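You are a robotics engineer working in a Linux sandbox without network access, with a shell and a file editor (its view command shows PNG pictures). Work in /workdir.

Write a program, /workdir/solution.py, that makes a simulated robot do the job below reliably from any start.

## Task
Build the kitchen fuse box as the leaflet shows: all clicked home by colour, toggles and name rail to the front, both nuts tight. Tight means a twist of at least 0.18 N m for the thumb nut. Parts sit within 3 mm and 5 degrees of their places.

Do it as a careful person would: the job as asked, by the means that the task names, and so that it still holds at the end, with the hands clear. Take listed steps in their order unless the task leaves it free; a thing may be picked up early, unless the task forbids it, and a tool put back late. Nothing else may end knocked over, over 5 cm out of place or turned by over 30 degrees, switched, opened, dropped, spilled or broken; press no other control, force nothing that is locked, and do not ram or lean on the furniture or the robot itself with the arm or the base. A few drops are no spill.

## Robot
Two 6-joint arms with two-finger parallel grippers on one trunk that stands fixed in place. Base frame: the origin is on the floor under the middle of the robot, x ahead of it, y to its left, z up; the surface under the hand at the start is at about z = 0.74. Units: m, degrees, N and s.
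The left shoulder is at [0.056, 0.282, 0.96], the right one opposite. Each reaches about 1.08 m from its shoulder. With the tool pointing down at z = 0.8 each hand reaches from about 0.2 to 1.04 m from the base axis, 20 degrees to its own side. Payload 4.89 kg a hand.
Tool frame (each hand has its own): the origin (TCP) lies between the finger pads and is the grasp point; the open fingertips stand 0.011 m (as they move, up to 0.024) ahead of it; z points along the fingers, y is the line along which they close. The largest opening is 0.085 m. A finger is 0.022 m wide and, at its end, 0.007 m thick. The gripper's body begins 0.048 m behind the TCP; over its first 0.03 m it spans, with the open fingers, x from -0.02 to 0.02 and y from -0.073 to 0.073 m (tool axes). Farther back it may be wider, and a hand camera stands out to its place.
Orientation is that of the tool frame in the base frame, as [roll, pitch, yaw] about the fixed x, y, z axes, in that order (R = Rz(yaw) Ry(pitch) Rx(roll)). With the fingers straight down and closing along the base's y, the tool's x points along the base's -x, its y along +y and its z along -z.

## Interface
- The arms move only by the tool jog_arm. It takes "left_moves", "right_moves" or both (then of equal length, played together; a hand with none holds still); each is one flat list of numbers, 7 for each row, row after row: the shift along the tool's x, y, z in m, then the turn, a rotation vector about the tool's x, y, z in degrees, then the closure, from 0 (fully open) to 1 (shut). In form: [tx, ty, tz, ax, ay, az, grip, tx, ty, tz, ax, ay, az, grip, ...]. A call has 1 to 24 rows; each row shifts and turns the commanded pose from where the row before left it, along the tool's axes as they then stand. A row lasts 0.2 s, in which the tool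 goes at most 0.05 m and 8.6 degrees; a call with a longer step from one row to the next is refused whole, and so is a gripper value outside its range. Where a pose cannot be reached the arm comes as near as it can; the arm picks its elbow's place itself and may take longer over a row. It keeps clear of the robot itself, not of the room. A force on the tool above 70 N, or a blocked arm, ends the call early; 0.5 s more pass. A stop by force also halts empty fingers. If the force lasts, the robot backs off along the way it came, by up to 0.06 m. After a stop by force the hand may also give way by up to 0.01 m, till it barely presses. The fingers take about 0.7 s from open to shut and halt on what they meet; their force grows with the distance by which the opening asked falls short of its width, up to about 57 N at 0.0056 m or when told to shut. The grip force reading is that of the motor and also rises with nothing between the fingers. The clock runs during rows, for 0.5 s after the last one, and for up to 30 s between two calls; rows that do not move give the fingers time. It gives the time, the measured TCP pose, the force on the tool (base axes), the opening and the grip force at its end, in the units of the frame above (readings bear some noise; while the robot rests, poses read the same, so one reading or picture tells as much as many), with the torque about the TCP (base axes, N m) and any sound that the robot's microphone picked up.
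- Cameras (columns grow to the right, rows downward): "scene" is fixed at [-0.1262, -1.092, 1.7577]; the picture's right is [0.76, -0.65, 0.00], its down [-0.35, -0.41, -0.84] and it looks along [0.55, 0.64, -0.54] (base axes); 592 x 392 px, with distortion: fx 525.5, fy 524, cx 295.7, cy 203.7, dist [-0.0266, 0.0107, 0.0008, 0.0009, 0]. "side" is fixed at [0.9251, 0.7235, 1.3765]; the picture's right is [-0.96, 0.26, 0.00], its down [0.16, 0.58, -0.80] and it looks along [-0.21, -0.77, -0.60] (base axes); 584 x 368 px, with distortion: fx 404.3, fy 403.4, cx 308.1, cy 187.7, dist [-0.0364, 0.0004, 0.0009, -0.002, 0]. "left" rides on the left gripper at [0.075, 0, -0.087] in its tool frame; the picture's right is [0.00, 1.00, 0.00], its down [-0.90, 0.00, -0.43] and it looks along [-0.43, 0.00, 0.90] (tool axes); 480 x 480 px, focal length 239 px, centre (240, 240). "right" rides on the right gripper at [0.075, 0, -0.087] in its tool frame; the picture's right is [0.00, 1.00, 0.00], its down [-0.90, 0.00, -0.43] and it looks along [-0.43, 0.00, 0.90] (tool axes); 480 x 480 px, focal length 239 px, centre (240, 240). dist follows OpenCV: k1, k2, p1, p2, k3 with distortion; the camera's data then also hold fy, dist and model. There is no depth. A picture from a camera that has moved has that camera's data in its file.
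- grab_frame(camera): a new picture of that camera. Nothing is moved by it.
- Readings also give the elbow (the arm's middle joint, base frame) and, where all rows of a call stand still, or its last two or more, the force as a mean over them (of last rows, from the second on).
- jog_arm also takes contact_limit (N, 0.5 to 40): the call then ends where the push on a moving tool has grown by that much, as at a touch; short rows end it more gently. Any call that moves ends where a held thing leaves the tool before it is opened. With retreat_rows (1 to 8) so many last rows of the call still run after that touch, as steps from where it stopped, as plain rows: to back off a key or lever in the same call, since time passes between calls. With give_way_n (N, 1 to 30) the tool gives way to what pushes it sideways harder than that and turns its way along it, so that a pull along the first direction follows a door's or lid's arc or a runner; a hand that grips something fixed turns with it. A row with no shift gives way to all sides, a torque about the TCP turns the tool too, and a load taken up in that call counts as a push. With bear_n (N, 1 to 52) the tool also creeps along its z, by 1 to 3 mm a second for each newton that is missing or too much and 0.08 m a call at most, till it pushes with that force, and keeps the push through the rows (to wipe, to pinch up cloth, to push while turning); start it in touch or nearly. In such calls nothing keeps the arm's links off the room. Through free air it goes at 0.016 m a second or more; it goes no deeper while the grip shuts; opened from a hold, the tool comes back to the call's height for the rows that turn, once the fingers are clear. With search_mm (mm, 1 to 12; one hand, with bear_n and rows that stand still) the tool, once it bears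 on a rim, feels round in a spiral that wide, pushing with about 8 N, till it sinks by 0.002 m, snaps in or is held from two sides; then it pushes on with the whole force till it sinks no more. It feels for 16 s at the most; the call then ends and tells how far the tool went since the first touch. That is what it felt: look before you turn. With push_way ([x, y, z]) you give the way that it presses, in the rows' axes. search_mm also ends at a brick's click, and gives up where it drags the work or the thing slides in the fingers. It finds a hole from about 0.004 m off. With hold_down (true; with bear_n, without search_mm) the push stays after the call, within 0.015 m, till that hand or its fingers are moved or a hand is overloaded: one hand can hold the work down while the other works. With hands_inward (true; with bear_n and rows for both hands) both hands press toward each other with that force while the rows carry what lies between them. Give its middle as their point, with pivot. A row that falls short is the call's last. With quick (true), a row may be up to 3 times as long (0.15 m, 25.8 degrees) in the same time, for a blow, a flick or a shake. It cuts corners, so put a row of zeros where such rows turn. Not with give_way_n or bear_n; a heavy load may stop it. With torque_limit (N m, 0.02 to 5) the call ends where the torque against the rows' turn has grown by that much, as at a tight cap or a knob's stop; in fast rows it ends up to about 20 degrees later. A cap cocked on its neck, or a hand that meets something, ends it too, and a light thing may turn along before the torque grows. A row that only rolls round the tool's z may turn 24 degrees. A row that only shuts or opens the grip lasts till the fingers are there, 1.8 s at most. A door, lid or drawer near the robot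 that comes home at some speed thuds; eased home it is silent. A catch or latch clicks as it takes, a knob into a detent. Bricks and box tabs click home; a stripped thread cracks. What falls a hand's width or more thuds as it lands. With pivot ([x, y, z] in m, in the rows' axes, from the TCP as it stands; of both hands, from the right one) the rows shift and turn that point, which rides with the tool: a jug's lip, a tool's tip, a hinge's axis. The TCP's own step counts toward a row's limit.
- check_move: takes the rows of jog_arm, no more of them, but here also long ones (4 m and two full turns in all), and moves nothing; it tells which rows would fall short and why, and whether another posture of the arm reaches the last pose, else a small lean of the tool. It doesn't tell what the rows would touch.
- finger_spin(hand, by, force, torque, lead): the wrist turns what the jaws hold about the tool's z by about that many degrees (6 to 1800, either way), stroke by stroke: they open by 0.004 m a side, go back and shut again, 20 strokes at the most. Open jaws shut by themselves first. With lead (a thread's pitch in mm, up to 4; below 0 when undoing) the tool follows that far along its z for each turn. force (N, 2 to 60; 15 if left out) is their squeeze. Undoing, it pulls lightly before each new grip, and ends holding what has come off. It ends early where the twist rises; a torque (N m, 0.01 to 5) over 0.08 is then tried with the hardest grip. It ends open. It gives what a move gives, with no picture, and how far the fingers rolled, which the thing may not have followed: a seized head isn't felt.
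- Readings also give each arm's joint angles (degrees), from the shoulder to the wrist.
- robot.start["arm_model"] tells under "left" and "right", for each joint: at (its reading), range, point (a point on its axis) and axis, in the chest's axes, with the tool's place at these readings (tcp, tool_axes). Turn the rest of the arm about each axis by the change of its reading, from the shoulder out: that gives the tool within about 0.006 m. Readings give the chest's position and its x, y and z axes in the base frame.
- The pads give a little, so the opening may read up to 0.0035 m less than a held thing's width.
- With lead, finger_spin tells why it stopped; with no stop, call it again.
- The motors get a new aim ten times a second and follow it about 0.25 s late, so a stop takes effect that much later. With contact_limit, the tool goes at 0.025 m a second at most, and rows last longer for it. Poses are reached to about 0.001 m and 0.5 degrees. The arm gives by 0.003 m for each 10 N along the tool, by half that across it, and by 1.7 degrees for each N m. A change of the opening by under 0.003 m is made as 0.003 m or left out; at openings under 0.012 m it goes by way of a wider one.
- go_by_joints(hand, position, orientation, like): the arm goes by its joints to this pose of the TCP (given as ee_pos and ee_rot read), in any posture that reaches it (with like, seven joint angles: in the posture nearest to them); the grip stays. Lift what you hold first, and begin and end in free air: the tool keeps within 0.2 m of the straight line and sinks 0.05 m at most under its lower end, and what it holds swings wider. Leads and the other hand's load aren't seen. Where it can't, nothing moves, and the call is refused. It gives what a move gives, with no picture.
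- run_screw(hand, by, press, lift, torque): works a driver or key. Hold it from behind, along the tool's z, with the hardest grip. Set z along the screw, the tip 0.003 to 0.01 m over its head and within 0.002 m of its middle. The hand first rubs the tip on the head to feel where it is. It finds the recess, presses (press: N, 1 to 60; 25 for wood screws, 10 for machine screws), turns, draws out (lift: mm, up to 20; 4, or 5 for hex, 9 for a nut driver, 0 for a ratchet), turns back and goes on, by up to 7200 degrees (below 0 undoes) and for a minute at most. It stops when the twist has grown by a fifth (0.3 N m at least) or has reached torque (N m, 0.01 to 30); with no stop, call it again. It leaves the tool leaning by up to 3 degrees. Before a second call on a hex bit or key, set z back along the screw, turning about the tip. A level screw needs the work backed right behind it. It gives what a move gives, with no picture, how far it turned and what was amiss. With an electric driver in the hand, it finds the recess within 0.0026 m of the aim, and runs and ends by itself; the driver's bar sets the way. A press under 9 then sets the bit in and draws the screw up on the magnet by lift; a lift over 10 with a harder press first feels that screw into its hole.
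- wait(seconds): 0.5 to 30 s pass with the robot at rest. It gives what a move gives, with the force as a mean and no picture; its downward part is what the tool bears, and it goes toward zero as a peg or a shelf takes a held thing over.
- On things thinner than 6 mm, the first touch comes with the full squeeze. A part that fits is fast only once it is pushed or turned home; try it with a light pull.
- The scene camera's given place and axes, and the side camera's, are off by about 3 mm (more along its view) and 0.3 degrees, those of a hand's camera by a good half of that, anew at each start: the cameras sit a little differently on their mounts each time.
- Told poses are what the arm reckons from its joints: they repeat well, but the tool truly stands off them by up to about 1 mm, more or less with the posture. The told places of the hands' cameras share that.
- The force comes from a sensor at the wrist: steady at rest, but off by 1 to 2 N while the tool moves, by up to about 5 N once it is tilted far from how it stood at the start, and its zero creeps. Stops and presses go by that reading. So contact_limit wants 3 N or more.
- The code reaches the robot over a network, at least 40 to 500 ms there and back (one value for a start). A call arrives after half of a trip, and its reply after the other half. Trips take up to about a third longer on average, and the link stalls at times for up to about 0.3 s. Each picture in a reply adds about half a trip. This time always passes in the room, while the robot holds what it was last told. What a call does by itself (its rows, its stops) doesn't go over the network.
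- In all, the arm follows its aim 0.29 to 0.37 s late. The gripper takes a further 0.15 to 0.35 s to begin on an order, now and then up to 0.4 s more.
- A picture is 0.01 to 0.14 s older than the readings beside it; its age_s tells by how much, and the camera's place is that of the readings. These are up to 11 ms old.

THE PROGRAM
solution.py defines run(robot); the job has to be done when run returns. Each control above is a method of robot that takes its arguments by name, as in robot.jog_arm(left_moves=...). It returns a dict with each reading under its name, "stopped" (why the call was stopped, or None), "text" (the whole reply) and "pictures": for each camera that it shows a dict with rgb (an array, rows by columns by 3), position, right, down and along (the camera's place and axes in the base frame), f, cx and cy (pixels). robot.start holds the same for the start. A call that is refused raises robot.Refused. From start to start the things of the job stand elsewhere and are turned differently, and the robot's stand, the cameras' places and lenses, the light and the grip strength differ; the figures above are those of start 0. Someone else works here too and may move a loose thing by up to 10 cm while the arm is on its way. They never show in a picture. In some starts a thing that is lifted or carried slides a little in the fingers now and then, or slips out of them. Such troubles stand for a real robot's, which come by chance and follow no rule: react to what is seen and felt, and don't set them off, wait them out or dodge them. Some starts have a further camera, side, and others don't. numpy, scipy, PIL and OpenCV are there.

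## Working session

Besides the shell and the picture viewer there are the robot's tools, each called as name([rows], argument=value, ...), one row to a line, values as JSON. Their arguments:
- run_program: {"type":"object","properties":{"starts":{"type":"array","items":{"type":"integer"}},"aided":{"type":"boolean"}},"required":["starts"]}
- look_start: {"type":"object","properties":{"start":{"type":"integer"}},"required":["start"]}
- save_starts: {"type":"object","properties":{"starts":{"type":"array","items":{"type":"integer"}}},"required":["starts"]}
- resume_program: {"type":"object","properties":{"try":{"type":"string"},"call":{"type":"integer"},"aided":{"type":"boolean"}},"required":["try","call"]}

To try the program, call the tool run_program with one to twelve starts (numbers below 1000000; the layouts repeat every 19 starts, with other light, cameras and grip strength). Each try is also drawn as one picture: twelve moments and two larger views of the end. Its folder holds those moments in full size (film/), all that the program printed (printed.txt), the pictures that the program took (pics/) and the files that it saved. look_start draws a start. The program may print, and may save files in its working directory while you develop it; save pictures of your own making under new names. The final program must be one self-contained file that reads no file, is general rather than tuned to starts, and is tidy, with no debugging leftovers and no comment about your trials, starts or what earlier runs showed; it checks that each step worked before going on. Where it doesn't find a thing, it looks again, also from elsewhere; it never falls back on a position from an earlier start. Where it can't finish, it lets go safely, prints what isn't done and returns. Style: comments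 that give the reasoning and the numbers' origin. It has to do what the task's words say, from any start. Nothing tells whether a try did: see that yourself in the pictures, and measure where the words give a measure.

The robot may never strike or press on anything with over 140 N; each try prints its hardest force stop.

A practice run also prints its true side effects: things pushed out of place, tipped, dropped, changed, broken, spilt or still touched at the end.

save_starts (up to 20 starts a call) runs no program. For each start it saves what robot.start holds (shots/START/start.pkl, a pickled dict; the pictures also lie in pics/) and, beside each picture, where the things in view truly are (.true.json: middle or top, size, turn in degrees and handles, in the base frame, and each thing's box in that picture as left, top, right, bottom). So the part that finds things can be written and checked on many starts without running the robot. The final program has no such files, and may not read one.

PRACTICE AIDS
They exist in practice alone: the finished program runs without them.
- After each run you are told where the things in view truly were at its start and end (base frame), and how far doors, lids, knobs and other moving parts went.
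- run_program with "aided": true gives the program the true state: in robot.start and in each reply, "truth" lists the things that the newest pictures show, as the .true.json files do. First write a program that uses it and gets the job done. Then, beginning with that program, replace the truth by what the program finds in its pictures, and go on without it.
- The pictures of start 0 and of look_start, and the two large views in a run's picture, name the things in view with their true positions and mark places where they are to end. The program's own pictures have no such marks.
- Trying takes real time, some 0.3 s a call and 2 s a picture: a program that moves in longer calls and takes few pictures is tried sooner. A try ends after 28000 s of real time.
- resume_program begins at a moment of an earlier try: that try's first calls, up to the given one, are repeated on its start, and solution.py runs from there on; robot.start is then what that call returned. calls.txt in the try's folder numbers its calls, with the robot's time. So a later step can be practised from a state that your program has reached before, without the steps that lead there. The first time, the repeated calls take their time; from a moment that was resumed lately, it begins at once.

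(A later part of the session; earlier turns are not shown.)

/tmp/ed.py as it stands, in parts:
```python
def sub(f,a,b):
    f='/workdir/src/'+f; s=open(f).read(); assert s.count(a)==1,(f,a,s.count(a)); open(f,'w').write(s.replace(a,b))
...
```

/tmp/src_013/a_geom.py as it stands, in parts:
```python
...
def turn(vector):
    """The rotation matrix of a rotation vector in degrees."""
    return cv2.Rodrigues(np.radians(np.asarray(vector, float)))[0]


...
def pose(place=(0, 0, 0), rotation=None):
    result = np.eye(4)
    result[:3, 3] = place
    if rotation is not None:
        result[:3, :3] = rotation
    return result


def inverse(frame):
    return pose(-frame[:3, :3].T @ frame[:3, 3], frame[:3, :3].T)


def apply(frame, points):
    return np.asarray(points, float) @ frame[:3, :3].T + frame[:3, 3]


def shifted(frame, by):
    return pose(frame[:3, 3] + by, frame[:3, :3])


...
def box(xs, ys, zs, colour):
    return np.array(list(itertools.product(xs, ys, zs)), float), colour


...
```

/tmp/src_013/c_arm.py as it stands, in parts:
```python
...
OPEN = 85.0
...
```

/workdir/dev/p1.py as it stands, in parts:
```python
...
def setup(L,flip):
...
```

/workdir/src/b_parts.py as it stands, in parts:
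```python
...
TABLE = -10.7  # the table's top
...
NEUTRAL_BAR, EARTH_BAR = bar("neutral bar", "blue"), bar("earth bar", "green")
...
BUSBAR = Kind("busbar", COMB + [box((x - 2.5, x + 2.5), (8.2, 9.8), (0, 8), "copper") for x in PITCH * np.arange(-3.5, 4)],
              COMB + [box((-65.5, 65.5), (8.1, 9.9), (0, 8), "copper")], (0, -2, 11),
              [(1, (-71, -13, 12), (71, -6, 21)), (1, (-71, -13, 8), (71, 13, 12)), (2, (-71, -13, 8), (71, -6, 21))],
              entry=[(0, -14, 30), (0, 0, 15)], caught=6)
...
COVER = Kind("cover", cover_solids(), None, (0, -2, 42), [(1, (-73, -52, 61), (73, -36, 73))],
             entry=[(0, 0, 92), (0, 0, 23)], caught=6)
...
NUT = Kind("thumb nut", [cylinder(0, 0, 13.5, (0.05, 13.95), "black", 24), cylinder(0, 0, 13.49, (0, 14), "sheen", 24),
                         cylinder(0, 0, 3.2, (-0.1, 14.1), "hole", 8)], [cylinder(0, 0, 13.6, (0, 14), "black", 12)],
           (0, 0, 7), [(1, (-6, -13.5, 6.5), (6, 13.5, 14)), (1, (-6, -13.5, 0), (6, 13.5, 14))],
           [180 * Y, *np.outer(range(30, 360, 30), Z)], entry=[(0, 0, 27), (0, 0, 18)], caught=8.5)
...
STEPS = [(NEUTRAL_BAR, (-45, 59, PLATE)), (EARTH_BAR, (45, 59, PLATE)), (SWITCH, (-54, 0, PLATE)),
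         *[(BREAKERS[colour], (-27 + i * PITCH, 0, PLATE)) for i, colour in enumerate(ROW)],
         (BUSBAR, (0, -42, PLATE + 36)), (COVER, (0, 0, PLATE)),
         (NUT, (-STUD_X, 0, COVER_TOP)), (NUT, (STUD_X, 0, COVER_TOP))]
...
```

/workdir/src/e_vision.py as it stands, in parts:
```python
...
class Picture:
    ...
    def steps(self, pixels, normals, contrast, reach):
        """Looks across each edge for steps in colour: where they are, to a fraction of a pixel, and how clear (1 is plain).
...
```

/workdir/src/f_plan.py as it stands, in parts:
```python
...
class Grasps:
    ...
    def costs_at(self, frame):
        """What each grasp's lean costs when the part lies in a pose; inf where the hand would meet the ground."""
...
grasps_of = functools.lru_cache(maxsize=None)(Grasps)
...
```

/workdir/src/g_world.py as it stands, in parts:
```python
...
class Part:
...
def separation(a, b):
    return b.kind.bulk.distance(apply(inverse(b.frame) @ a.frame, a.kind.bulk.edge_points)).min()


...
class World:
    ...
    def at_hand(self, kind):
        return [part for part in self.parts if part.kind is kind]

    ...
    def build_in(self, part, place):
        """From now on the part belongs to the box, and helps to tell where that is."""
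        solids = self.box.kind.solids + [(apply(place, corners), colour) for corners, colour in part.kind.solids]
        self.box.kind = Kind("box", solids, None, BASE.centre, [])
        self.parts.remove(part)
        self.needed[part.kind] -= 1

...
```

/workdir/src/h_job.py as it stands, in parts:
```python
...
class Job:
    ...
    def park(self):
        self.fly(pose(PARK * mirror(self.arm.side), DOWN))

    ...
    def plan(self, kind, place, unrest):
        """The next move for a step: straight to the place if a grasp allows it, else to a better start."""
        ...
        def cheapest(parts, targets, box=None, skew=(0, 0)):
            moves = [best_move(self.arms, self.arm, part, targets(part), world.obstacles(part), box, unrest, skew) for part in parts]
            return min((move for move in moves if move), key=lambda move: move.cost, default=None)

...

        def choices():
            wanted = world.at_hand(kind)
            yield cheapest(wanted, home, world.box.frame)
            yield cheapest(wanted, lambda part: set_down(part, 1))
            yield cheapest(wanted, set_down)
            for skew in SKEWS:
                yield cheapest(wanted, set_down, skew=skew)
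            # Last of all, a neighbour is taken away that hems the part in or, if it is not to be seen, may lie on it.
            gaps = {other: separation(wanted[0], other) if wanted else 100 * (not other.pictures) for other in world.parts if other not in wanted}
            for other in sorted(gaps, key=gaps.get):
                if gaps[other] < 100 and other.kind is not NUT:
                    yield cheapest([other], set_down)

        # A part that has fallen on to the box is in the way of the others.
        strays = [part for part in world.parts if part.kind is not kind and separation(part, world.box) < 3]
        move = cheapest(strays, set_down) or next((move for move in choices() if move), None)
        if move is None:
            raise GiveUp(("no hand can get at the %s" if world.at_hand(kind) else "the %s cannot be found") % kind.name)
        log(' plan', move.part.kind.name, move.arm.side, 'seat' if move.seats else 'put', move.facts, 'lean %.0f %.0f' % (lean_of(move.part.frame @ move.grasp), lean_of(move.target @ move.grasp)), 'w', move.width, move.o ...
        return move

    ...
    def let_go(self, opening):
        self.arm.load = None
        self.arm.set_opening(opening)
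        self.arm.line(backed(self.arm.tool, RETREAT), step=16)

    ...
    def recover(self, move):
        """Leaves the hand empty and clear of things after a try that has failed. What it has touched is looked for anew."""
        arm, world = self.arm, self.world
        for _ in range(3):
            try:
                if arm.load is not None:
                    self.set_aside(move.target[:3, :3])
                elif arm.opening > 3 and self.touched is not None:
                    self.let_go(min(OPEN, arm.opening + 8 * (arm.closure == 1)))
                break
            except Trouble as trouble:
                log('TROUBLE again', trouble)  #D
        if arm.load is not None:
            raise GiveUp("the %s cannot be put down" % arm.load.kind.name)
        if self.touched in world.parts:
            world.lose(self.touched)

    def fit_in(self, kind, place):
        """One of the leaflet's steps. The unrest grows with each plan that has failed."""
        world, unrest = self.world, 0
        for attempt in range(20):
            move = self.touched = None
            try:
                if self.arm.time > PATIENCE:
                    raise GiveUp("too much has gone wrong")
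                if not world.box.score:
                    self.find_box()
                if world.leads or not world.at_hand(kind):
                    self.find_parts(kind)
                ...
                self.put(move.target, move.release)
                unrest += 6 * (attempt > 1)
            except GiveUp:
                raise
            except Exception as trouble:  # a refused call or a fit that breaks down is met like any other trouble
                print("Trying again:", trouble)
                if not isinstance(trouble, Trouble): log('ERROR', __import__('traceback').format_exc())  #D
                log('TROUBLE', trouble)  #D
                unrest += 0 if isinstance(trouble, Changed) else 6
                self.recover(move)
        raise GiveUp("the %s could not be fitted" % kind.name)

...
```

```bash
cd /workdir && cat dev/wrap.py dev/e8.py dev/b.sh dev/ed.py; cat dev/w5.py; ls runs; df -h /workdir | tail -1
```

```text
# ---- dev logging
import time as _time, traceback as _tb
np.set_printoptions(precision=2, suppress=True, linewidth=200)
_LIMIT = 1050
_S = dict(t=0, calls=0, truth=None, pics=2, out=None)
def log(*a):
    if a[0] == 'TROUBLE': _S['tr'] = _S.get('tr', 0) + 1
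    if _S['out'] is None: _S['out'] = open('log.txt', 'w')
    print('%6.1f c%d' % (_S['t'], _S['calls']), *[round(float(x), 2) if isinstance(x, (float, np.floating)) else x for x in a], file=_S['out'], flush=True)
_NAMES = {'cover': 'fuse box cover', 'yellow breaker': 'hob breaker', 'blue breaker': 'appliance breaker', 'grey breaker': 'socket breaker', 'red breaker': 'light breaker', 'busbar': 'comb busbar'}
def note(job, picture):
    import pickle
    arm = job.arm; w = job.world
    st = dict(side=arm.side, mount=arm.mount, opening=arm.opening, site=w.site, box=w.box.frame, done=job.done, built=_S.get('built'), leaning=[bool(p.pictures) for p in w.parts], load=arm.load and arm.load.kind.name, hold=arm.hold,
              parts=[(p.kind.name, p.frame) for p in w.parts], truth=_S['truth'], t=_S['t'], pic=_S['pics'], tool=picture.tool)
    with open('notes.pkl', 'ab') as f: pickle.dump(st, f)
    msg = ''
    if arm.load is not None and _S['truth']:
        k = arm.load.kind; mid = apply(arm.load.frame, k.shape.middle)
        c = [t for t in _S['truth'] if t['name'] == _NAMES.get(k.name, k.name)]
        if c:
            t = min(c, key=lambda t: np.linalg.norm(np.array(t['centre']) * 1000 - mid))
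            msg = ('true-est', arm.tool[:3, :3].T @ (np.array(t['centre']) * 1000 - mid), 'tilt', t['tilt'])
    log('  pic', _S['pics'], arm.side, *msg)
class _Limit(BaseException): pass
class _Spy:
    def __init__(s, r): s.r = r; s.start = r.start; s.Refused = r.Refused
    def __getattr__(s, n):
        def f(**k):
            if _S['t'] > _LIMIT or _S.get('tr', 0) > 14: raise _Limit('dev limit')
            r = getattr(s.r, n)(**k); _S['calls'] += 1
            if 't' in r: _S['t'] = r['t']
            if n == 'finger_spin': log('  SPIN', k, r['text'][-420:].replace(chr(10), ' | '))
            if n == 'grab_frame': _S['truth'] = r.get('truth'); _S['pics'] += 1
            if r.get('stopped') and 'changed by as much' not in r['stopped']: log('  STOP', r['stopped'])
            if 'heard' in r.get('text', '') and 'snap' not in r['text']: log('  HEARD', [l for l in r['text'].splitlines() if 'heard' in l])
            return r
        return f
_run = run
def run(robot):
    try: _run(_Spy(robot))
    except _Limit: log('LIMIT'); print('dev limit')
    log('END cpu', _time.process_time())

# ---- experiment: chosen steps with drops put in, nuts turned over
_RCD = [[646,-197],[685,-136],[605,-250],[705,-250],[661,-361],[844,134],[521,-296],[780,-95],[596,-113],[747,-269],[602,-145],[506,-33],[755,-150],[755,-200],[879,-266],[736,-318],[513,19],[664,-177],[818,-250]]
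# per layout: (step index, [(carry number in that step, share of the way)], 'F' = turn the nut over first)
_PLAN = {0: [(10,[]),(11,[],'F'),(12,[(0,.6)])], 2: [(10,[]),(12,[],'F'),(11,[(0,.97)])], 4: [(10,[]),(11,[(0,.25)],'F'),(12,[(0,.4)])],
         18: [(0,[]),(1,[]),(2,[(0,.2)])], 9: [(0,[]),(1,[(2,.95)]),(2,[(1,.9)])], 7: [(0,[(0,.2)]),(1,[(0,.25)]),(2,[(0,.2)])],
         3: [(2,[(0,.97)]),(3,[(0,.1)]),(4,[(0,1)]),(5,[(0,.25)]),(6,[(0,.15)]),(7,[(0,.25)]),(8,[(0,.3)])],
         12: [(2,[]),(3,[(0,.2)]),(4,[(0,.15)]),(5,[(0,.3)]),(6,[(0,.2)]),(7,[(0,.9)]),(8,[]),(9,[(0,.85)])],
         13: [(2,[(0,.25)]),(3,[(0,.3)]),(4,[(0,.25)]),(5,[(0,.1)]),(6,[(0,.35)]),(7,[]),(8,[]),(9,[(0,.25)])],
         1: [(9,[(0,.2)]),(10,[(0,.25)]),(11,[(0,.5),(1,.5)]),(12,[(0,.3),(1,.8)])],
         16: [(9,[(0,.4)]),(10,[(0,.6)]),(11,[(0,.9),(1,.3)]),(12,[(0,.7)])],
         14: [(9,[(0,.12)]),(10,[(0,.45)]),(11,[(0,.99)]),(12,[(0,.2),(1,.6)])]}
_D = dict(drops=[], n=0, only=None, screw=0)
_follow, _travel, _seat, _at_hand, _screw = Arm.follow, Arm.travel, Job.seat, World.at_hand, Job.screw_down
def _travel2(self, *a, **k):
    _D['share'] = None
    if self.load is not None:
        _D['share'] = dict(_D['drops']).get(_D['n']); _D['n'] += 1
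    try: return _travel(self, *a, **k)
    finally: _D['share'] = None
def _follow2(self, path, **o):
    if _D.get('share') is None: return _follow(self, path, **o)
    n = max(2, int(len(path) * _D['share'])); _D['share'] = None
    steps = [inverse(a) @ b for a, b in zip([self.tool] + path, path)][:n + 3]
    rows = [[*s[:3, 3], *turn_of(s), 1 if i < n - 2 else max(0, 1 - (self.width + 12) / OPEN)] for i, s in enumerate(steps)]
    log('DROP', self.load.kind.name, apply(inverse(_D['job'].world.site) @ path[min(n, len(path) - 1)] @ self.hold, self.load.kind.centre))
    self.send(rows + [[0, 0, 0, 0, 0, 0, rows[-1][6]]] * 2 + [[0, 0, 0, 0, 0, 0, 1]])
def _seat2(self, move, place):
    if move.part.kind is BUSBAR and 8 not in _S['built'] and _D['n'] > 0:
        self.set_aside(self.world.site[:3, :3] @ BUSBAR.rests[1][:3, :3]); return
    return _seat(self, move, place)
def _at_hand2(self, kind):
    parts = _at_hand(self, kind)
    return [p for p in parts if p is not _D['only']] if kind is NUT and len(parts) > 1 else parts
def _screw2(self, place):
    if _D['screw']: return _screw(self, place)
    self.arm.load = None
Arm.follow, Arm.travel, Job.seat, World.at_hand, Job.screw_down = _follow2, _travel2, _seat2, _at_hand2, _screw2
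_note = note
def note(job, picture):
    _note(job, picture)
    t = [(np.round(apply(inverse(job.world.site), np.array(t['centre']) * 1000)).tolist(), t['tilt']) for t in _S['truth'] or [] if t['name'] == 'thumb nut' and t['tilt'] > 5] if job.world.site is not None else []
    if t: log('    nuts', t)
def _build(self):
    _D['job'] = self
    c = [np.array(t['centre'][:2]) * 1000 for t in self.robot.start['truth'] if t['name'] == 'earth leakage switch']
    L = int(np.linalg.norm(np.array(_RCD) - c[0], axis=1).argmin()) if c else 0
    log('LAYOUT', L)
    for self.arm in self.arms:
        self.picture(self.robot.start["pictures"][self.arm.side])
        if self.arm is self.arms[0]: self.park()
    for i, drops, *flip in _PLAN.get(L, _PLAN[0]):
        kind, place = STEPS[i]; log('STEP', kind.name); _D.update(drops=drops, n=0, only=None, screw=bool(flip)); _S['built'] = _S.get('built', [])
        if flip:
            a, b = _at_hand(self.world, NUT); a.frame = a.frame @ NUT.twins[1]; _D['only'] = b
        self.fit_in(kind, pose(place)); self.done += 1; _S['built'] = _S['built'] + [i] * (i != 9 or 8 in _S['built'])
Job.build = _build
_LIMIT = 640
#!/bin/bash
# b.sh extra-files... : all of src + extras -> solution.py
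cd /workdir; cat src/*.py "$@" > solution.py
def sub(f,a,b):
    f='/workdir/src/'+f; s=open(f).read(); assert s.count(a)==1,(f,a,s.count(a)); open(f,'w').write(s.replace(a,b))
def between(f,a,b,new):
    f='/workdir/src/'+f; s=open(f).read(); assert s.count(a)==1,(f,a,s.count(a)); i=s.index(a); j=s.index(b,i) if b else len(s); open(f,'w').write(s[:i]+new+s[j:])
# replay the inspects of runs: w5.py list | w5.py i,j,k | w5.py mod m r
from ov import *
import re
data.LAST["log"]=lambda *a:None
def cases(pattern):
    out=[]
    for d in sorted(glob.glob('/workdir/runs/'+pattern)):
        run=os.path.basename(d); N={n['pic']:n for n in notes(run)}; ks=[]; seen=[]
        for l in open(d+'/log.txt'):
            m=re.search(r' pic (\d+)',l)
            if m: ks.append(int(m[1]))
            m=re.search(r'inspect \[ *(\S+) +(\S+) *\] (\d)',l)
            if m:
                k=ks[-int(m[3]):]; n=N[k[0]]; w=world_of(n); place=apply(w.site,(float(m[1]),float(m[2]),0))[:2]; T={}
                for j in k:
                    for t in N[j]['truth'] or []:
                        kind=KIND.get(t['name']); c=np.array(t['centre'])*1000
                        if kind and w.missing()[kind] and np.abs(c[:2]-place).max()<150 and all(np.linalg.norm(apply(p.frame,kind.shape.middle)-c)>9 for p in w.at_hand(kind)) and not (t['tilt']<3 and np.linalg.norm(c[:2]-w.site[:2,3])<110 and c[2]>785): T[t['name'],tuple(c)]=(kind.name,c,t['tilt'])
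                if T and not any(set(T)<=s for s in seen): seen.append(set(T)); out.append((run,k,place,list(T.values())))
    return out
def replay(case,cache={}):
    run,ks,place,T=case
    if run not in cache: cache.clear(); cache[run]=pics(run)
    P=cache[run]; n=P[ks[0]][0]; w=world_of(n); pc=[Picture(P[k][1],P[k][0]['mount'],P[k][0]['opening']) for k in ks]
    for p,l in zip(w.parts,n['leaning']): p.pictures=pc[1:] if l else []
    return w,pc
if __name__=='__main__':
    if sys.argv[1]=='list':
        C=[c for p in sys.argv[2:] for c in cases(p)]; pickle.dump(C,open('../tmp/cases.pkl','wb')); print(len(C)); sys.exit()
    C=pickle.load(open('../tmp/cases.pkl','rb'))
    for i in (range(int(sys.argv[3]),len(C),int(sys.argv[2])) if sys.argv[1]=='mod' else eval('['+sys.argv[1]+']')):
        w,pc=replay(C[i]); run,ks,place,T=C[i]; t0=time.time(); old=list(w.parts)
        (w.study if hasattr(w,'study') else lambda pc,place:(w.review(pc[0]),w.search_closely(pc,place)))(pc,place)
        new=[p for p in w.parts if p not in old]; o=''
        for name,c,tilt in T:
            m=[p for p in new if p.kind.name==name and np.linalg.norm(apply(p.frame,p.kind.shape.middle)-c)<40]
            if not m: o+=f' {name}({tilt}) MISSED'; continue
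            p=m[0]; new.remove(p); d=np.linalg.norm(apply(p.frame,p.kind.shape.middle)-c); a=np.degrees(np.arccos(np.clip(p.frame[2,2],-1,1))); e=min(abs(a-tilt),abs(180-a-tilt) if p.kind is NUT else 999)
            o+=f" {name}({tilt}) {p.score:.2f} d{d:.0f} a{e:.0f}{' L'*bool(p.pictures)}{' BAD'*bool(d>4.5 or e>7)};"
        print(i,run[9:],ks[0],o,['EXTRA '+p.kind.name for p in new] or '',['LOST '+p.kind.name for p in old if p not in w.parts] or '','%.0fs'%(time.time()-t0),flush=True)
002_start0
003_start0
004_start2
005_start2
005_start3
007_start19
007_start20
007_start23
007_start24
007_start25
007_start26
007_start27
007_start28
007_start30
007_start33
007_start35
007_start36
008_start38
008_start40
008_start44
008_start47
009_start51
009_start56
009_start57
009_start59
009_start63
009_start66
010_start0
011_start76
011_start77
011_start78
011_start79
011_start81
011_start82
011_start83
011_start85
011_start88
011_start89
011_start92
011_start94
012_start102
012_start104
012_start99
013_start190
013_start191
013_start192
013_start194
013_start195
013_start196
013_start197
013_start199
013_start201
013_start202
013_start205
013_start208
014_start209
014_start210
014_start211
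014_start212
014_start213
014_start216
014_start218
014_start221
014_start222
014_start223
014_start225
014_start227
/dev/vda        252G  2.1G   80G   3% /
```

```bash
cd /workdir && cd dev && cat > /tmp/ed1.py <<'EOF'
from ed import *
sub('h_job.py', "self.let_go(min(OPEN, arm.opening + 8 * (arm.closure == 1)))", "self.let_go(min(arm.opening + 8, move.opening))")
sub('h_job.py', """        def choices():
            wanted = world.at_hand(kind)
            yield cheapest(wanted, home, world.box.frame)
""", """        def choices():
            yield cheapest([part for part in strays if part.kind is not kind], set_down)
            wanted = [part for part in strays if part.kind is kind] or world.at_hand(kind)
            yield cheapest(wanted, home, world.box.frame)
""")
sub('h_job.py', """        # A part that has fallen on to the box is in the way of the others.
        strays = [part for part in world.parts if part.kind is not kind and separation(part, world.box) < 3]
        move = cheapest(strays, set_down) or next((move for move in choices() if move), None)
""", """        # What has fallen on to the box, or into the way that leads there, goes first.
        way_in = [Part(kind, world.box.frame @ shifted(place, offset), 0) for offset in np.linspace(*kind.entry[:2], 3)]
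        strays = [part for part in world.parts if any(separation(part, other) < 3 for other in [world.box] + way_in)]
        move = next((move for move in choices() if move), None)
""")
sub('h_job.py', '''        """One of the leaflet's steps. The unrest grows with each plan that has failed."""
        world, unrest = self.world, 0
''', '''        """One of the leaflet's steps. The unrest grows with each plan that has failed, and each trouble that comes back."""
        world, unrest, troubles = self.world, 0, set()
''')
sub('h_job.py', """                unrest += 0 if isinstance(trouble, Changed) else 6
""", """                unrest += 0 if isinstance(trouble, Changed) and str(trouble) not in troubles else 6
                troubles.add(str(trouble))
""")
EOF
python /tmp/ed1.py 2>&1 || (cp /tmp/ed1.py ./_ed1.py && python _ed1.py; rm _ed1.py); cd /workdir; grep -n "way_in\|troubles" src/h_job.py; cat dev/p1.py dev/p6.py | head -120; cat dev/ov.py
```

```text
157:        way_in = [Part(kind, world.box.frame @ shifted(place, offset), 0) for offset in np.linspace(*kind.entry[:2], 3)]
158:        strays = [part for part in world.parts if any(separation(part, other) < 3 for other in [world.box] + way_in)]
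412:        world, unrest, troubles = self.world, 0, set()
439:                unrest += 0 if isinstance(trouble, Changed) and str(trouble) not in troubles else 6
440:                troubles.add(str(trouble))
# planner over all layouts, kinematic only
from v2 import *
g=load('[a-h]_*.py'); globals().update(g)
import data; CAR=[]; data.LAST['log']=lambda *a: (CAR.append(a[1]) if a[0]=='   carry' else None, print(*a) if V else None)
from mock import Mock
KIND={'fuse box cover':COVER,'earth leakage switch':SWITCH,'hob breaker':BREAKERS['yellow'],'appliance breaker':BREAKERS['blue'],'socket breaker':BREAKERS['grey'],'light breaker':BREAKERS['red'],'neutral bar':NEUTRAL_BAR,'earth bar':EARTH_BAR,'comb busbar':BUSBAR,'thumb nut':NUT}
V=sys.argv[-1]=="v"
def setup(L,flip):
    m=Mock(L); job=Job(m); w=job.world; w.site=w.box.frame=pose((*BOX[L],MAT),turn(-90*Z)); w.box.score=1; seen=[]
    for t in truth_of(L):
        if t['name'] not in KIND: continue
        k=KIND[t['name']]; c=np.array(t['centre'])*1000
        if any(np.linalg.norm(c-s)<5 for s in seen): continue
        seen.append(c)
        if t['tilt']<30: f=pose(rotation=turn(t['yaw']*Z))
        else:
            r=k.rests[1]; long=r[:3,1] if k is SWITCH else r[:3,0]
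            f=pose(rotation=turn((t['yaw']+(90 if k is SWITCH else 0)+180*flip-np.degrees(np.arctan2(long[1],long[0])))*Z)@r[:3,:3])
        f=shifted(f,c-apply(f,k.shape.middle)); low=apply(f,k.shape.corners)[:,2].min()
        if k is not BUSBAR: f=shifted(f,((MAT if low>745 else MAT+TABLE)-low)*Z)
        w.parts.append(Part(k,f,1))
    return m,job
if __name__=='__main__':
 for L in map(int,sys.argv[1].split(',')):
  for flip in(0,1):
    m,job=setup(L,flip); w=job.world; out=[]; t0=time.time()
    job.park(); job.arm=job.arms[1]
    try:
      for kind,place in STEPS:
        o=''
        for n in range(6):
            mv=job.plan(kind,pose(place),0); job.use(mv.arm); arm=job.arm; part=mv.part
            o+=f"{arm.side[0].upper()}{lean_of(part.frame@mv.grasp):.0f}/{lean_of(mv.target@mv.grasp):.0f}({mv.cost:.0f})"+(mv.facts.split(')')[0]+')' if not mv.facts.startswith('(0, 0)') else '')+('' if part.kind is kind else '!'+part.kind.name)
            job.travel(backed(part.frame@mv.approach,STANDOFF),mv.opening); arm.line(part.frame@mv.approach); arm.set_opening(mv.width); arm.load,arm.hold,arm.width=part,inverse(mv.grasp),mv.width
            arm.line(shifted(arm.tool,HOVER*Z)); job.travel(shifted(mv.target,w.site[:3,:3]@kind.entry[0] if mv.seats else HOVER*Z)@mv.grasp); arm.line(mv.target@mv.grasp); job.let_go(mv.release); o+=str(CAR[-1]).replace(' ','').replace('(','[').replace(')',']'); part.frame=mv.target
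            if mv.seats: w.build_in(part,pose(place)); break
        else: o+='FAIL'
        out.append(o)
    except Exception as e:
        out.append('EXC '+repr(e))
        if V: raise
    print(L,flip,'t=%.0f cpu=%.0f'%(m.t,time.time()-t0),' '.join(out),flush=True)
from p1 import *
for L in (0,2,4,9,18):
    m,job=setup(L,0); w=job.world; job.park(); job.arm=job.arms[1]; t0=time.time()
    for k,pl in STEPS[:11]: w.build_in(w.at_hand(k)[0],pose(pl))
    w.parts=w.parts[:1]; p=w.parts[0]; p.frame=p.frame@NUT.twins[1]; o=''
    for n in range(6):
        mv=job.plan(NUT,pose(STEPS[11][1]),0); o+=f" {mv.arm.side[0]}{lean_of(p.frame@mv.grasp):.0f}/{lean_of(mv.target@mv.grasp):.0f} {mv.facts} {(inverse(w.site)@mv.target)[:3,2:].T.round(1).tolist()} tip{apply(mv.grasp, reach_of_tips(mv.width) * Z)}\n"; p.frame=mv.target; job.arm=mv.arm
        if mv.seats: break
    print(L,time.time()-t0,'\n'+o)
# ov.py run pic[,pic..] kind : overlay of the believed pose on the pictures (note taken BEFORE the fit of that picture; 'n' uses next note)
from p1 import *
ALL={k.name:k for k in KIND.values()}
def notes(run):
    out=[]; f=open(f'/workdir/runs/{run}/notes.pkl','rb')
    while True:
        try: out.append(pickle.load(f))
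        except EOFError: return out
def pics(run):
    N=notes(run); S=shots(run); S=[s for s in S if not os.path.basename(s['file']).startswith('000')]
    return {n['pic']:(n,S[n['pic']-3]) for n in N[2:]}
def world_of(n):
    w=World(); w.site=n['site']; w.box.frame=n['box']
    for k,pl in (STEPS[:n['done']] if n.get('built') is None else [STEPS[i] for i in n['built']]):
        p=Part(k,None,1); w.parts.append(p); w.build_in(p,pose(pl))
    w.parts=[Part(ALL[k],f,1) for k,f in n['parts']]; return w
def zoom(pic,items,centre,half=70,z=4,raw=None):
    u=np.clip(np.round(pic.project(np.array([centre]))[0]).astype(int),half,480-half); o=u-half
    im=np.clip(255*(pic.rgb/255.).clip(0,2)**0.7,0,255).astype(np.uint8)[o[1]:o[1]+2*half,o[0]:o[0]+2*half]; im=cv2.resize(im,None,fx=z,fy=z,interpolation=cv2.INTER_CUBIC)
    for shape,frame,scene,col in items:
        ch,_=outline(pic,shape,frame,scene)
        for q in pic.project(apply(frame,shape.edge_points[ch])): cv2.circle(im,tuple(np.round((q-o+0.5)*z-0.5).astype(int).tolist()),1,col,-1)
    return im
def true_of(n,kind,near):
    c=[np.array(t['centre'])*1000 for t in n['truth'] or [] if KIND.get(t['name']) is kind]
    return min(c,key=lambda c:np.linalg.norm(c-near)) if c else None
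if __name__=='__main__':
    ims=[]
    for spec in sys.argv[1:]:
        run,k,name=spec.split(':'); n,s=pics(run)[int(k)]; w=world_of(n); pic=Picture(s,n['mount'],n['opening'])
        cand=[p for p in w.parts if p.kind.name.startswith(name)]; part=min(cand,key=lambda p:np.linalg.norm(p.frame[:3,3]-pic.tool[:3,3])); scene=w.scene(part)
        mid=apply(part.frame,part.kind.shape.middle); t=true_of(n,part.kind,mid)
        if n['load']: res=fit_held(pic,part.kind,part.frame,scene)
        else: res=fit_lying(pic,part.kind,part.frame,scene,7)
        tight=judged(pic,part.kind,fit(pic,part.kind.shape,part.frame,scene,(8,8,.7,.4,.4,8),7),scene)
        print(spec,'prior',t-mid,'res %.2f'%res[0],t-apply(res[2],part.kind.shape.middle),'tight %.2f'%tight[0],t-apply(tight[2],part.kind.shape.middle),np.array(data.LAST['judged'].last))
        ims.append(zoom(pic,[(part.kind.shape,tight[2],scene,(255,0,255))],mid))
    sheet(ims,3)
```

```bash
cd /workdir/dev && export OMP_NUM_THREADS=1 OPENBLAS_NUM_THREADS=1 && (timeout 560 python w5.py mod 2 0 > ../tmp/w5a.txt 2>&1 &) ; timeout 560 python w5.py mod 2 1 > ../tmp/w5b.txt 2>&1; sleep 5; sort -n ../tmp/w5a.txt ../tmp/w5b.txt | cut -c1-200
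```

```text
0 209 14  busbar(0) 0.81 d3 a2 L; thumb nut(0) 0.67 d2 a0;   21s
1 209 22  thumb nut(90) 0.73 d2 a0;   3s
2 209 36  thumb nut(0) 0.75 d2 a0;   5s
3 210 8  busbar(20) 0.52 d3 a20 BAD;   34s
4 210 13  busbar(20) 0.62 d1 a1;   10s
5 210 18  grey breaker(0) 0.81 d1 a0;   10s
6 210 24  cover(5) 0.88 d1 a0 L;  ['LOST thumb nut'] 16s
7 210 28  thumb nut(0) 0.65 d1 a0;   3s
8 210 38  thumb nut(0) 0.70 d1 a0;   4s
9 210 43  thumb nut(0) 0.71 d1 a0;   6s
10 210 52  thumb nut(0) 0.69 d1 a0;   5s
11 210 57  thumb nut(0) 0.75 d0 a0;   5s
12 211 8  cover(11) 0.53 d1 a1 L;  ['LOST thumb nut'] 84s
13 211 12  thumb nut(0) 0.74 d1 a0; ['EXTRA busbar'] ['LOST busbar'] 54s
14 211 20  thumb nut(0) 0.70 d1 a0;   4s
15 211 30  thumb nut(180) 0.75 d1 a0;   5s
16 211 44  thumb nut(90) MISSED   15s
17 212 8  earth leakage switch(25) 0.83 d1 a1 L;   63s
18 212 17  yellow breaker(0) 0.74 d1 a0;   8s
19 212 26  blue breaker(25) 0.78 d1 a1 L;   60s
20 212 32  blue breaker(0) 0.74 d1 a0;   6s
21 212 38  blue breaker(0) 0.74 d1 a0;   7s
22 212 50  blue breaker(0) 0.74 d1 a0;   6s
23 212 56  blue breaker(0) 0.73 d1 a0;   8s
24 212 62  blue breaker(0) 0.73 d2 a0;   8s
25 212 68  blue breaker(0) 0.74 d2 a0;   7s
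26 212 74  blue breaker(0) 0.68 d2 a0;   6s
27 213 10  earth leakage switch(90) 0.81 d1 a0 L;   6s
28 213 20  thumb nut(0) 0.80 d0 a0;   4s
29 213 29  thumb nut(0) 0.74 d1 a0;   9s
30 216 8  neutral bar(90) 0.60 d2 a0;   20s
31 216 18  earth bar(90) 0.54 d1 a0;   30s
32 216 24  earth bar(90) 0.54 d1 a4 L;   26s
33 216 29  earth bar(90) 0.51 d2 a0;   30s
34 218 16  earth bar(90) 0.58 d2 a12 L BAD;   28s
35 221 12  yellow breaker(90) 0.70 d2 a0; ['EXTRA blue breaker'] ['LOST blue breaker'] 16s
36 221 24  blue breaker(0) 0.66 d2 a0;   6s
37 221 33  blue breaker(90) 0.62 d2 a0;   6s
38 221 43  grey breaker(0) 0.82 d2 a0;   8s
39 221 48  grey breaker(90) 0.70 d1 a0;   11s
40 221 57  grey breaker(90) 0.67 d2 a0;   10s
41 222 8  earth leakage switch(90) 0.81 d1 a1 L;   8s
42 222 13  busbar(0) 0.85 d0 a0;   10s
43 222 23  yellow breaker(65) 0.56 d0 a1 L;  ['LOST grey breaker', 'LOST blue breaker', 'LOST red breaker'] 102s
44 222 27  blue breaker(70) 0.54 d1 a1 L; grey breaker(90) MISSED red breaker(68) 0.50 d1 a1 L;   82s
45 222 59  blue breaker(0) 0.69 d1 a0;   52s
46 223 8  busbar(147) 0.80 d1 a7 BAD;   11s
47 223 23  busbar(147) 0.77 d1 a7 BAD;   11s
48 223 33  busbar(123) 0.67 d1 a8 L BAD;   9s
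50 223 62  busbar(123) 0.65 d2 a8 L BAD;   11s
52 225 14  busbar(155) 0.69 d1 a1;   13s
54 227 26  earth leakage switch(90) 0.83 d1 a0;   7s
```

```bash
cd /workdir/dev && cat > p7.py <<'EOF'
# planner: every kind x rest x yaw x place, the box built up to that step, no other loose part near
from p1 import *
rng=np.random.default_rng(int(sys.argv[1])); idx=eval(sys.argv[2]); reps=int(sys.argv[3])
for si in idx:
  kind,place=STEPS[si]
  for ri,rest in enumerate(kind.rests):
    if kind is BUSBAR and ri==0: continue
    res=[]; t0=time.time()
    for rep in range(reps):
        L=int(rng.integers(19)); m,job=setup(L,0); w=job.world; job.park(); job.arm=job.arms[1]
        for k,pl in STEPS[:si]: w.build_in(w.at_hand(k)[0],pose(pl))
        p=w.at_hand(kind)[0]; w.parts=[q for q in w.parts if q is p or q.kind is not kind]
        for _ in range(500):
            x,y=rng.uniform(-330,330),rng.uniform(-300,120)
            p.frame=w.site@pose((x,y,0 if y>-140 else TABLE),turn(rng.uniform(0,360)*Z))@rest
            c=apply(inverse(w.site)@p.frame,kind.bulk.corners)
            if (c[:,1].min()>-140 or c[:,1].max()<-140) and c[:,1].min()>-385 and c[:,1].max()<200 and np.abs(c[:,0]).max()<400 and not(c[:,0].min()<-238 and c[:,1].min()<-60 and c[:,1].max()>-85) and all(min(separation(p,o),separation(o,p))>8 for o in w.parts+[w.box] if o is not p): break
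        o=''
        try:
          for n in range(7):
            mv=job.plan(kind,pose(place),0); o+='s' if mv.seats else 'p' if mv.part is p else 'n'; mv.part.frame=mv.target; job.arm=mv.arm
            if mv.seats: break
        except GiveUp as e: o+='GIVEUP'
        res.append(o if o.endswith('s') and len(o)<4 else f'{o}(L{L} {x:.0f},{y:.0f})')
    print(kind.name,ri,rest[2,:3].round(2),' '.join(res),'%.0fs'%(time.time()-t0),flush=True)
EOF
export OMP_NUM_THREADS=1 OPENBLAS_NUM_THREADS=1; (timeout 570 python p7.py 1 "[9,11,10,0]" 8 > ../tmp/p7a.txt 2>&1 &) ; timeout 570 python p7.py 2 "[5,2]" 6 > ../tmp/p7b.txt 2>&1; cat ../tmp/p7a.txt ../tmp/p7b.txt
```

```text
busbar 1 [0.  0.3 0.9] s s s s s s s s 12s
busbar 2 [-0.  -0.4 -0.9] GIVEUP(L5 215,-231) GIVEUP(L1 -68,-298) GIVEUP(L10 242,-35) GIVEUP(L8 131,-246) GIVEUP(L1 224,5) GIVEUP(L7 181,32) GIVEUP(L13 276,-10) GIVEUP(L11 154,-221) 168s
blue breaker 0 [0. 0. 1.] s s s s s s 5s
blue breaker 1 [1. 0. 0.] ps ps ps ps ps pps 8s
blue breaker 2 [-1.  0.  0.] ps nps ps ps ps ps 62s
blue breaker 3 [-0.   0.8 -0.6] ps pps ps ps ps ps 9s
blue breaker 4 [-0.  -0.8 -0.6] ps ps ps ps ps ps 5s
blue breaker 5 [0. 1. 0.] ps ps ps ps ps ps 7s
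blue breaker 6 [ 0. -1.  0.] ps ps ps ps ps ps 6s
blue breaker 7 [-0.  -0.2 -1. ] pps pps pps pps pps pps 24s
earth leakage switch 0 [0. 0. 1.] s s s s s s 2s
earth leakage switch 1 [1. 0. 0.] ps ps ps ps s s 2s
earth leakage switch 2 [-1.  0.  0.] s ps ps ps s s 2s
earth leakage switch 3 [-0.  -0.2 -1. ] pps pps pps pps pps pps 22s
earth leakage switch 4 [0. 1. 0.] ps ps ps ps ps ps 3s
earth leakage switch 5 [ 0. -1.  0.] ps ps ps ps ps ps 3s
earth leakage switch 6 [-0.   0.8 -0.6] ps ps ps ps ps ps 4s
earth leakage switch 7 [-0.  -0.8 -0.6] ps pps ps pps pps pps 17s
```

```bash
cd /workdir; sleep 100; cat tmp/p7a.txt; grep -c "" runs/013*/log.txt; grep -H "TROUBLE" runs/013*/log.txt runs/008*/log.txt runs/009*/log.txt | cut -c1-160
```

```text
busbar 1 [0.  0.3 0.9] s s s s s s s s 12s
busbar 2 [-0.  -0.4 -0.9] GIVEUP(L5 215,-231) GIVEUP(L1 -68,-298) GIVEUP(L10 242,-35) GIVEUP(L8 131,-246) GIVEUP(L1 224,5) GIVEUP(L7 181,32) GIVEUP(L13 276,-10) GIVEUP(L11 154,-221) 168s
runs/013_start190/log.txt:316
runs/013_start191/log.txt:339
runs/013_start192/log.txt:271
runs/013_start194/log.txt:336
runs/013_start195/log.txt:309
runs/013_start196/log.txt:352
runs/013_start197/log.txt:348
runs/013_start199/log.txt:293
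runs/013_start201/log.txt:358
runs/013_start202/log.txt:303
runs/013_start205/log.txt:303
runs/013_start208/log.txt:394
runs/013_start190/log.txt:  71.0 c23 TROUBLE things round the neutral bar are not as they were seen
runs/013_start190/log.txt: 151.2 c59 TROUBLE the fingers have missed the earth bar
runs/013_start191/log.txt: 783.4 c351 TROUBLE the thumb nut has left the fingers
runs/013_start194/log.txt: 329.8 c140 TROUBLE things round the yellow breaker are not as they were seen
runs/013_start194/log.txt: 399.2 c174 TROUBLE things round the blue breaker are not as they were seen
runs/013_start195/log.txt: 243.8 c111 TROUBLE the earth leakage switch has left the fingers
runs/013_start196/log.txt: 105.2 c45 TROUBLE the neutral bar has left the fingers
runs/013_start196/log.txt: 266.6 c120 TROUBLE things round the earth leakage switch are not as they were seen
runs/013_start196/log.txt: 323.6 c150 TROUBLE the yellow breaker has left the fingers
runs/013_start196/log.txt: 521.1 c260 TROUBLE the grey breaker has left the fingers
runs/013_start197/log.txt: 152.0 c69 TROUBLE the neutral bar does not go into its place
runs/013_start197/log.txt: 240.5 c118 TROUBLE things round the earth bar are not as they were seen
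runs/013_start201/log.txt: 240.7 c117 TROUBLE the neutral bar does not go into its place
runs/013_start202/log.txt: 809.7 c344 TROUBLE the fingers have missed the thumb nut
runs/013_start205/log.txt: 147.3 c65 TROUBLE things round the earth bar are not as they were seen
runs/013_start208/log.txt: 377.0 c168 TROUBLE the earth leakage switch has left the fingers
runs/013_start208/log.txt: 492.6 c227 TROUBLE things round the blue breaker are not as they were seen
runs/008_start38/log.txt:  76.1 c36 TROUBLE the neutral bar is not as it was seen
runs/008_start40/log.txt:  64.3 c41 TROUBLE the earth bar is not as it was seen
runs/008_start40/log.txt:  99.2 c62 TROUBLE the earth bar has left the fingers
runs/008_start47/log.txt:  89.6 c36 TROUBLE the neutral bar is not as it was seen
runs/008_start47/log.txt:  93.8 c39 TROUBLE the neutral bar is not as it was seen
runs/009_start51/log.txt:  50.1 c22 TROUBLE the left hand was stopped on its way: out of reach
runs/009_start51/log.txt:  52.6 c24 TROUBLE the left hand was stopped on its way: out of reach
runs/009_start51/log.txt: 497.1 c319 TROUBLE the busbar does not go into its place
runs/009_start51/log.txt: 508.7 c328 TROUBLE the busbar is not as it was seen
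runs/009_start51/log.txt: 520.1 c333 TROUBLE the busbar is not as it was seen
runs/009_start51/log.txt: 534.2 c338 TROUBLE the busbar is not as it was seen
runs/009_start51/log.txt: 561.9 c350 TROUBLE the fingers have missed the busbar
runs/009_start51/log.txt: 570.6 c357 TROUBLE the fingers have missed the busbar
runs/009_start56/log.txt: 109.8 c45 TROUBLE the neutral bar is not as it was seen
runs/009_start56/log.txt: 329.2 c146 TROUBLE the earth leakage switch has left the fingers
runs/009_start56/log.txt: 461.4 c222 TROUBLE the blue breaker has left the fingers
runs/009_start56/log.txt: 479.1 c231 TROUBLE the blue breaker has left the fingers
runs/009_start56/log.txt: 564.2 c254 TROUBLE the blue breaker is not as it was seen
runs/009_start56/log.txt: 570.0 c257 TROUBLE the blue breaker is not as it was seen
runs/009_start56/log.txt: 585.7 c262 TROUBLE the blue breaker is not as it was seen
runs/009_start56/log.txt: 601.0 c267 TROUBLE the blue breaker is not as it was seen
runs/009_start57/log.txt: 129.9 c68 TROUBLE the left hand was stopped on its way: out of reach
runs/009_start57/log.txt: 136.0 c71 TROUBLE the earth bar is not as it was seen
runs/009_start57/log.txt: 141.1 c74 TROUBLE the earth bar is not as it was seen
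runs/009_start57/log.txt: 466.9 c271 TROUBLE the busbar is not as it was seen
runs/009_start57/log.txt: 511.7 c297 TROUBLE the cover is not as it was seen
runs/009_start57/log.txt: 549.4 c320 TROUBLE the cover does not sit right
runs/009_start57/log.txt: 559.5 c326 TROUBLE the fingers have missed the cover
runs/009_start57/log.txt: 598.9 c351 TROUBLE the cover does not sit right
runs/009_start59/log.txt: 512.4 c263 TROUBLE the cover does not sit right
runs/009_start59/log.txt: 517.7 c266 TROUBLE the cover is not as it was seen
runs/009_start63/log.txt: 133.4 c64 TROUBLE the fingers have missed the earth bar
runs/009_start63/log.txt: 138.5 c68 TROUBLE the earth bar is not as it was seen
runs/009_start63/log.txt: 560.6 c304 TROUBLE the cover does not sit right
runs/009_start63/log.txt: 572.9 c310 TROUBLE the fingers have missed the cover
runs/009_start63/log.txt: 620.0 c336 TROUBLE the cover does not sit right
runs/009_start63/log.txt: 632.7 c342 TROUBLE the fingers have missed the cover
runs/009_start63/log.txt: 675.5 c367 TROUBLE the cover does not sit right
runs/009_start63/log.txt: 687.2 c373 TROUBLE the fingers have missed the cover
runs/009_start66/log.txt:  99.5 c41 TROUBLE the neutral bar has left the fingers
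runs/009_start66/log.txt: 145.4 c60 TROUBLE the neutral bar is not as it was seen
runs/009_start66/log.txt: 168.0 c68 TROUBLE the neutral bar has left the fingers
runs/009_start66/log.txt: 208.5 c85 TROUBLE the neutral bar is not as it was seen
runs/009_start66/log.txt: 310.9 c130 TROUBLE the earth bar is not as it was seen
runs/009_start66/log.txt: 366.8 c155 TROUBLE the earth leakage switch is not as it was seen
runs/009_start66/log.txt: 558.0 c250 TROUBLE the grey breaker has left the fingers
```

```bash
cd /workdir/dev; export OMP_NUM_THREADS=1 OPENBLAS_NUM_THREADS=1; cat ../tmp/p7a.txt | tail -n +3; python - <<'EOF'
from p1 import *
for k in (BUSBAR,NUT,COVER,NEUTRAL_BAR):
    G=grasps_of(k); print(k.name,len(G.tools),np.bincount(G.zones.astype(int)))
    for r in k.rests:
        c=G.costs_at(r)+G.costs; print('  ',r[2,:3].round(2),[ (int((c[G.zones==z]<np.inf).sum()), round(float(c[G.zones==z].min()))  if (c[G.zones==z]<np.inf).any() else None) for z in np.unique(G.zones)])
EOF
grep -n "busbar" ../runs/014_start223/log.txt | head -20;  grep -n "busbar" ../runs/014_start225/log.txt | head
```

```text
busbar 6138 [1566 1976 2596]
   [0. 0. 1.] [(260, 16), (248, 31), (0, None)]
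   [0.  0.3 0.9] [(206, 22), (0, None), (0, None)]
   [-0.  -0.4 -0.9] [(18, 45), (0, None), (0, None)]
   [0. 1. 0.] [(0, None), (0, None), (68, 27)]
   [ 0.  -0.9  0.4] [(284, 65), (0, None), (752, 25)]
thumb nut 20328 [ 6600 13728]
   [0. 0. 1.] [(1224, 28), (1560, 17)]
   [ 1. -0.  0.] [(310, 30), (662, 15)]
cover 2118 [2118]
   [0. 0. 1.] [(746, 15)]
   [ 0.  -0.1 -1. ] [(226, 19)]
   [0. 1. 0.] [(0, None)]
   [ 0. -1.  0.] [(0, None)]
   [1. 0. 0.] [(942, 29)]
   [-1.  0.  0.] [(942, 29)]
neutral bar 17488 [7764 3836 5888]
   [0. 0. 1.] [(1480, 7), (652, 11), (0, None)]
   [0. 1. 0.] [(0, None), (396, 12), (456, 14)]
   [-0.  0. -1.] [(1980, 6), (976, 10), (0, None)]
   [1. 0. 0.] [(3048, 8), (0, None), (2470, 12)]
4:   3.3 c1 STEP busbar
22:  32.5 c11    found busbar 0.71 [-316.36  -79.4    23.17] up [0. 0. 1.]
23:  32.5 c11  plan busbar left seat (0, 0) cost 23 tests 6/270 room 6.0 6.0 zone 0 lean 0 0 w 7.0 23 17 tip [ 0.  -9.5 15. ]
27:  37.6 c13    review busbar 0.85 0.94 [0.39 0.37 0.01] [-0.   -0.   -0.05]
30:  44.6 c16 DROP busbar [-281.68 -132.93   37.11]
31:  48.0 c17 TROUBLE the busbar has left the fingers
37:  60.6 c26    found busbar 0.60 [-314.74 -131.6     3.19] up [-0.01  0.16  0.99]
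38:  60.6 c26    found busbar 0.60 [-314.74 -131.6     3.19] up [-0.01  0.16  0.99]
39:  60.6 c26  plan busbar left seat (0, 0) cost 27 tests 6/328 room 5.4 6.0 zone 0 lean 9 0 w 7.0 23 17 tip [ 0.  -9.5 15. ]
41:  93.5 c28    review busbar 0.49 0.94 [0.17 0.31 0.71] [ 1.46 -0.12  0.85]
50: 115.8 c41    found busbar 0.57 [-314.17 -131.77    3.37] up [-0.    0.14  0.99]
51: 115.8 c41    found busbar 0.58 [-314.11 -131.79    3.28] up [-0.    0.14  0.99]
52: 115.8 c41  plan busbar left seat (0, 0) cost 28 tests 6/320 room 6.0 6.0 zone 0 lean 8 0 w 7.0 23 17 tip [ 0.  -9.5 15. ]
54: 150.7 c43    review busbar 0.38 0.93 [0.93 0.41 0.39] [ 0.11 -1.02  0.17]
63: 171.9 c56    found busbar 0.59 [-314.34 -132.07    3.9 ] up [-0.    0.14  0.99]
64: 171.9 c56    found busbar 0.59 [-314.34 -132.07    3.9 ] up [-0.    0.14  0.99]
65: 171.9 c56  plan busbar left seat (0, 0) cost 36 tests 12/320 room 6.0 6.0 zone 0 lean 8 0 w 7.0 23 17 tip [-4.  -9.5 15. ]
67: 205.9 c58    review busbar 0.42 0.94 [1.   0.6  0.34] [ 0.25 -0.99  0.11]
76: 227.6 c71    found busbar 0.58 [-314.3  -131.92    3.59] up [-0.    0.14  0.99]
77: 227.6 c71    found busbar 0.58 [-314.3  -131.92    3.59] up [-0.    0.14  0.99]
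4:   3.6 c1 STEP busbar
21:  25.9 c9    found busbar 0.66 [-315.92  -79.38   23.17] up [0. 0. 1.]
31:  47.0 c21  plan busbar right seat (0, 0) cost 23 tests 6/450 room 6.0 6.0 zone 0 lean 0 0 w 7.0 23 17 tip [ 0.  -9.5 15. ]
35:  59.1 c23    review busbar 0.80 0.94 [-0.93  0.82  0.04] [ 0.04 -0.    0.02]
38:  65.6 c26 DROP busbar [-210.  -210.    20.3]
39:  71.2 c27 TROUBLE the busbar has left the fingers
45:  82.6 c36    found busbar 0.55 [-230.59 -263.09   -8.17] up [-0. -0.  1.]
46:  82.6 c36    found busbar 0.55 [-230.58 -263.16   -8.13] up [ 0. -0.  1.]
47:  82.6 c36  plan busbar right seat (0, 0) cost 23 tests 6/462 room 6.0 6.0 zone 0 lean 0 0 w 7.0 23 17 tip [ 0.  -9.5 15. ]
49: 116.4 c38    review busbar 0.52 0.95 [-0.88  0.83 -0.04] [  0.01   0.03 179.93]
```

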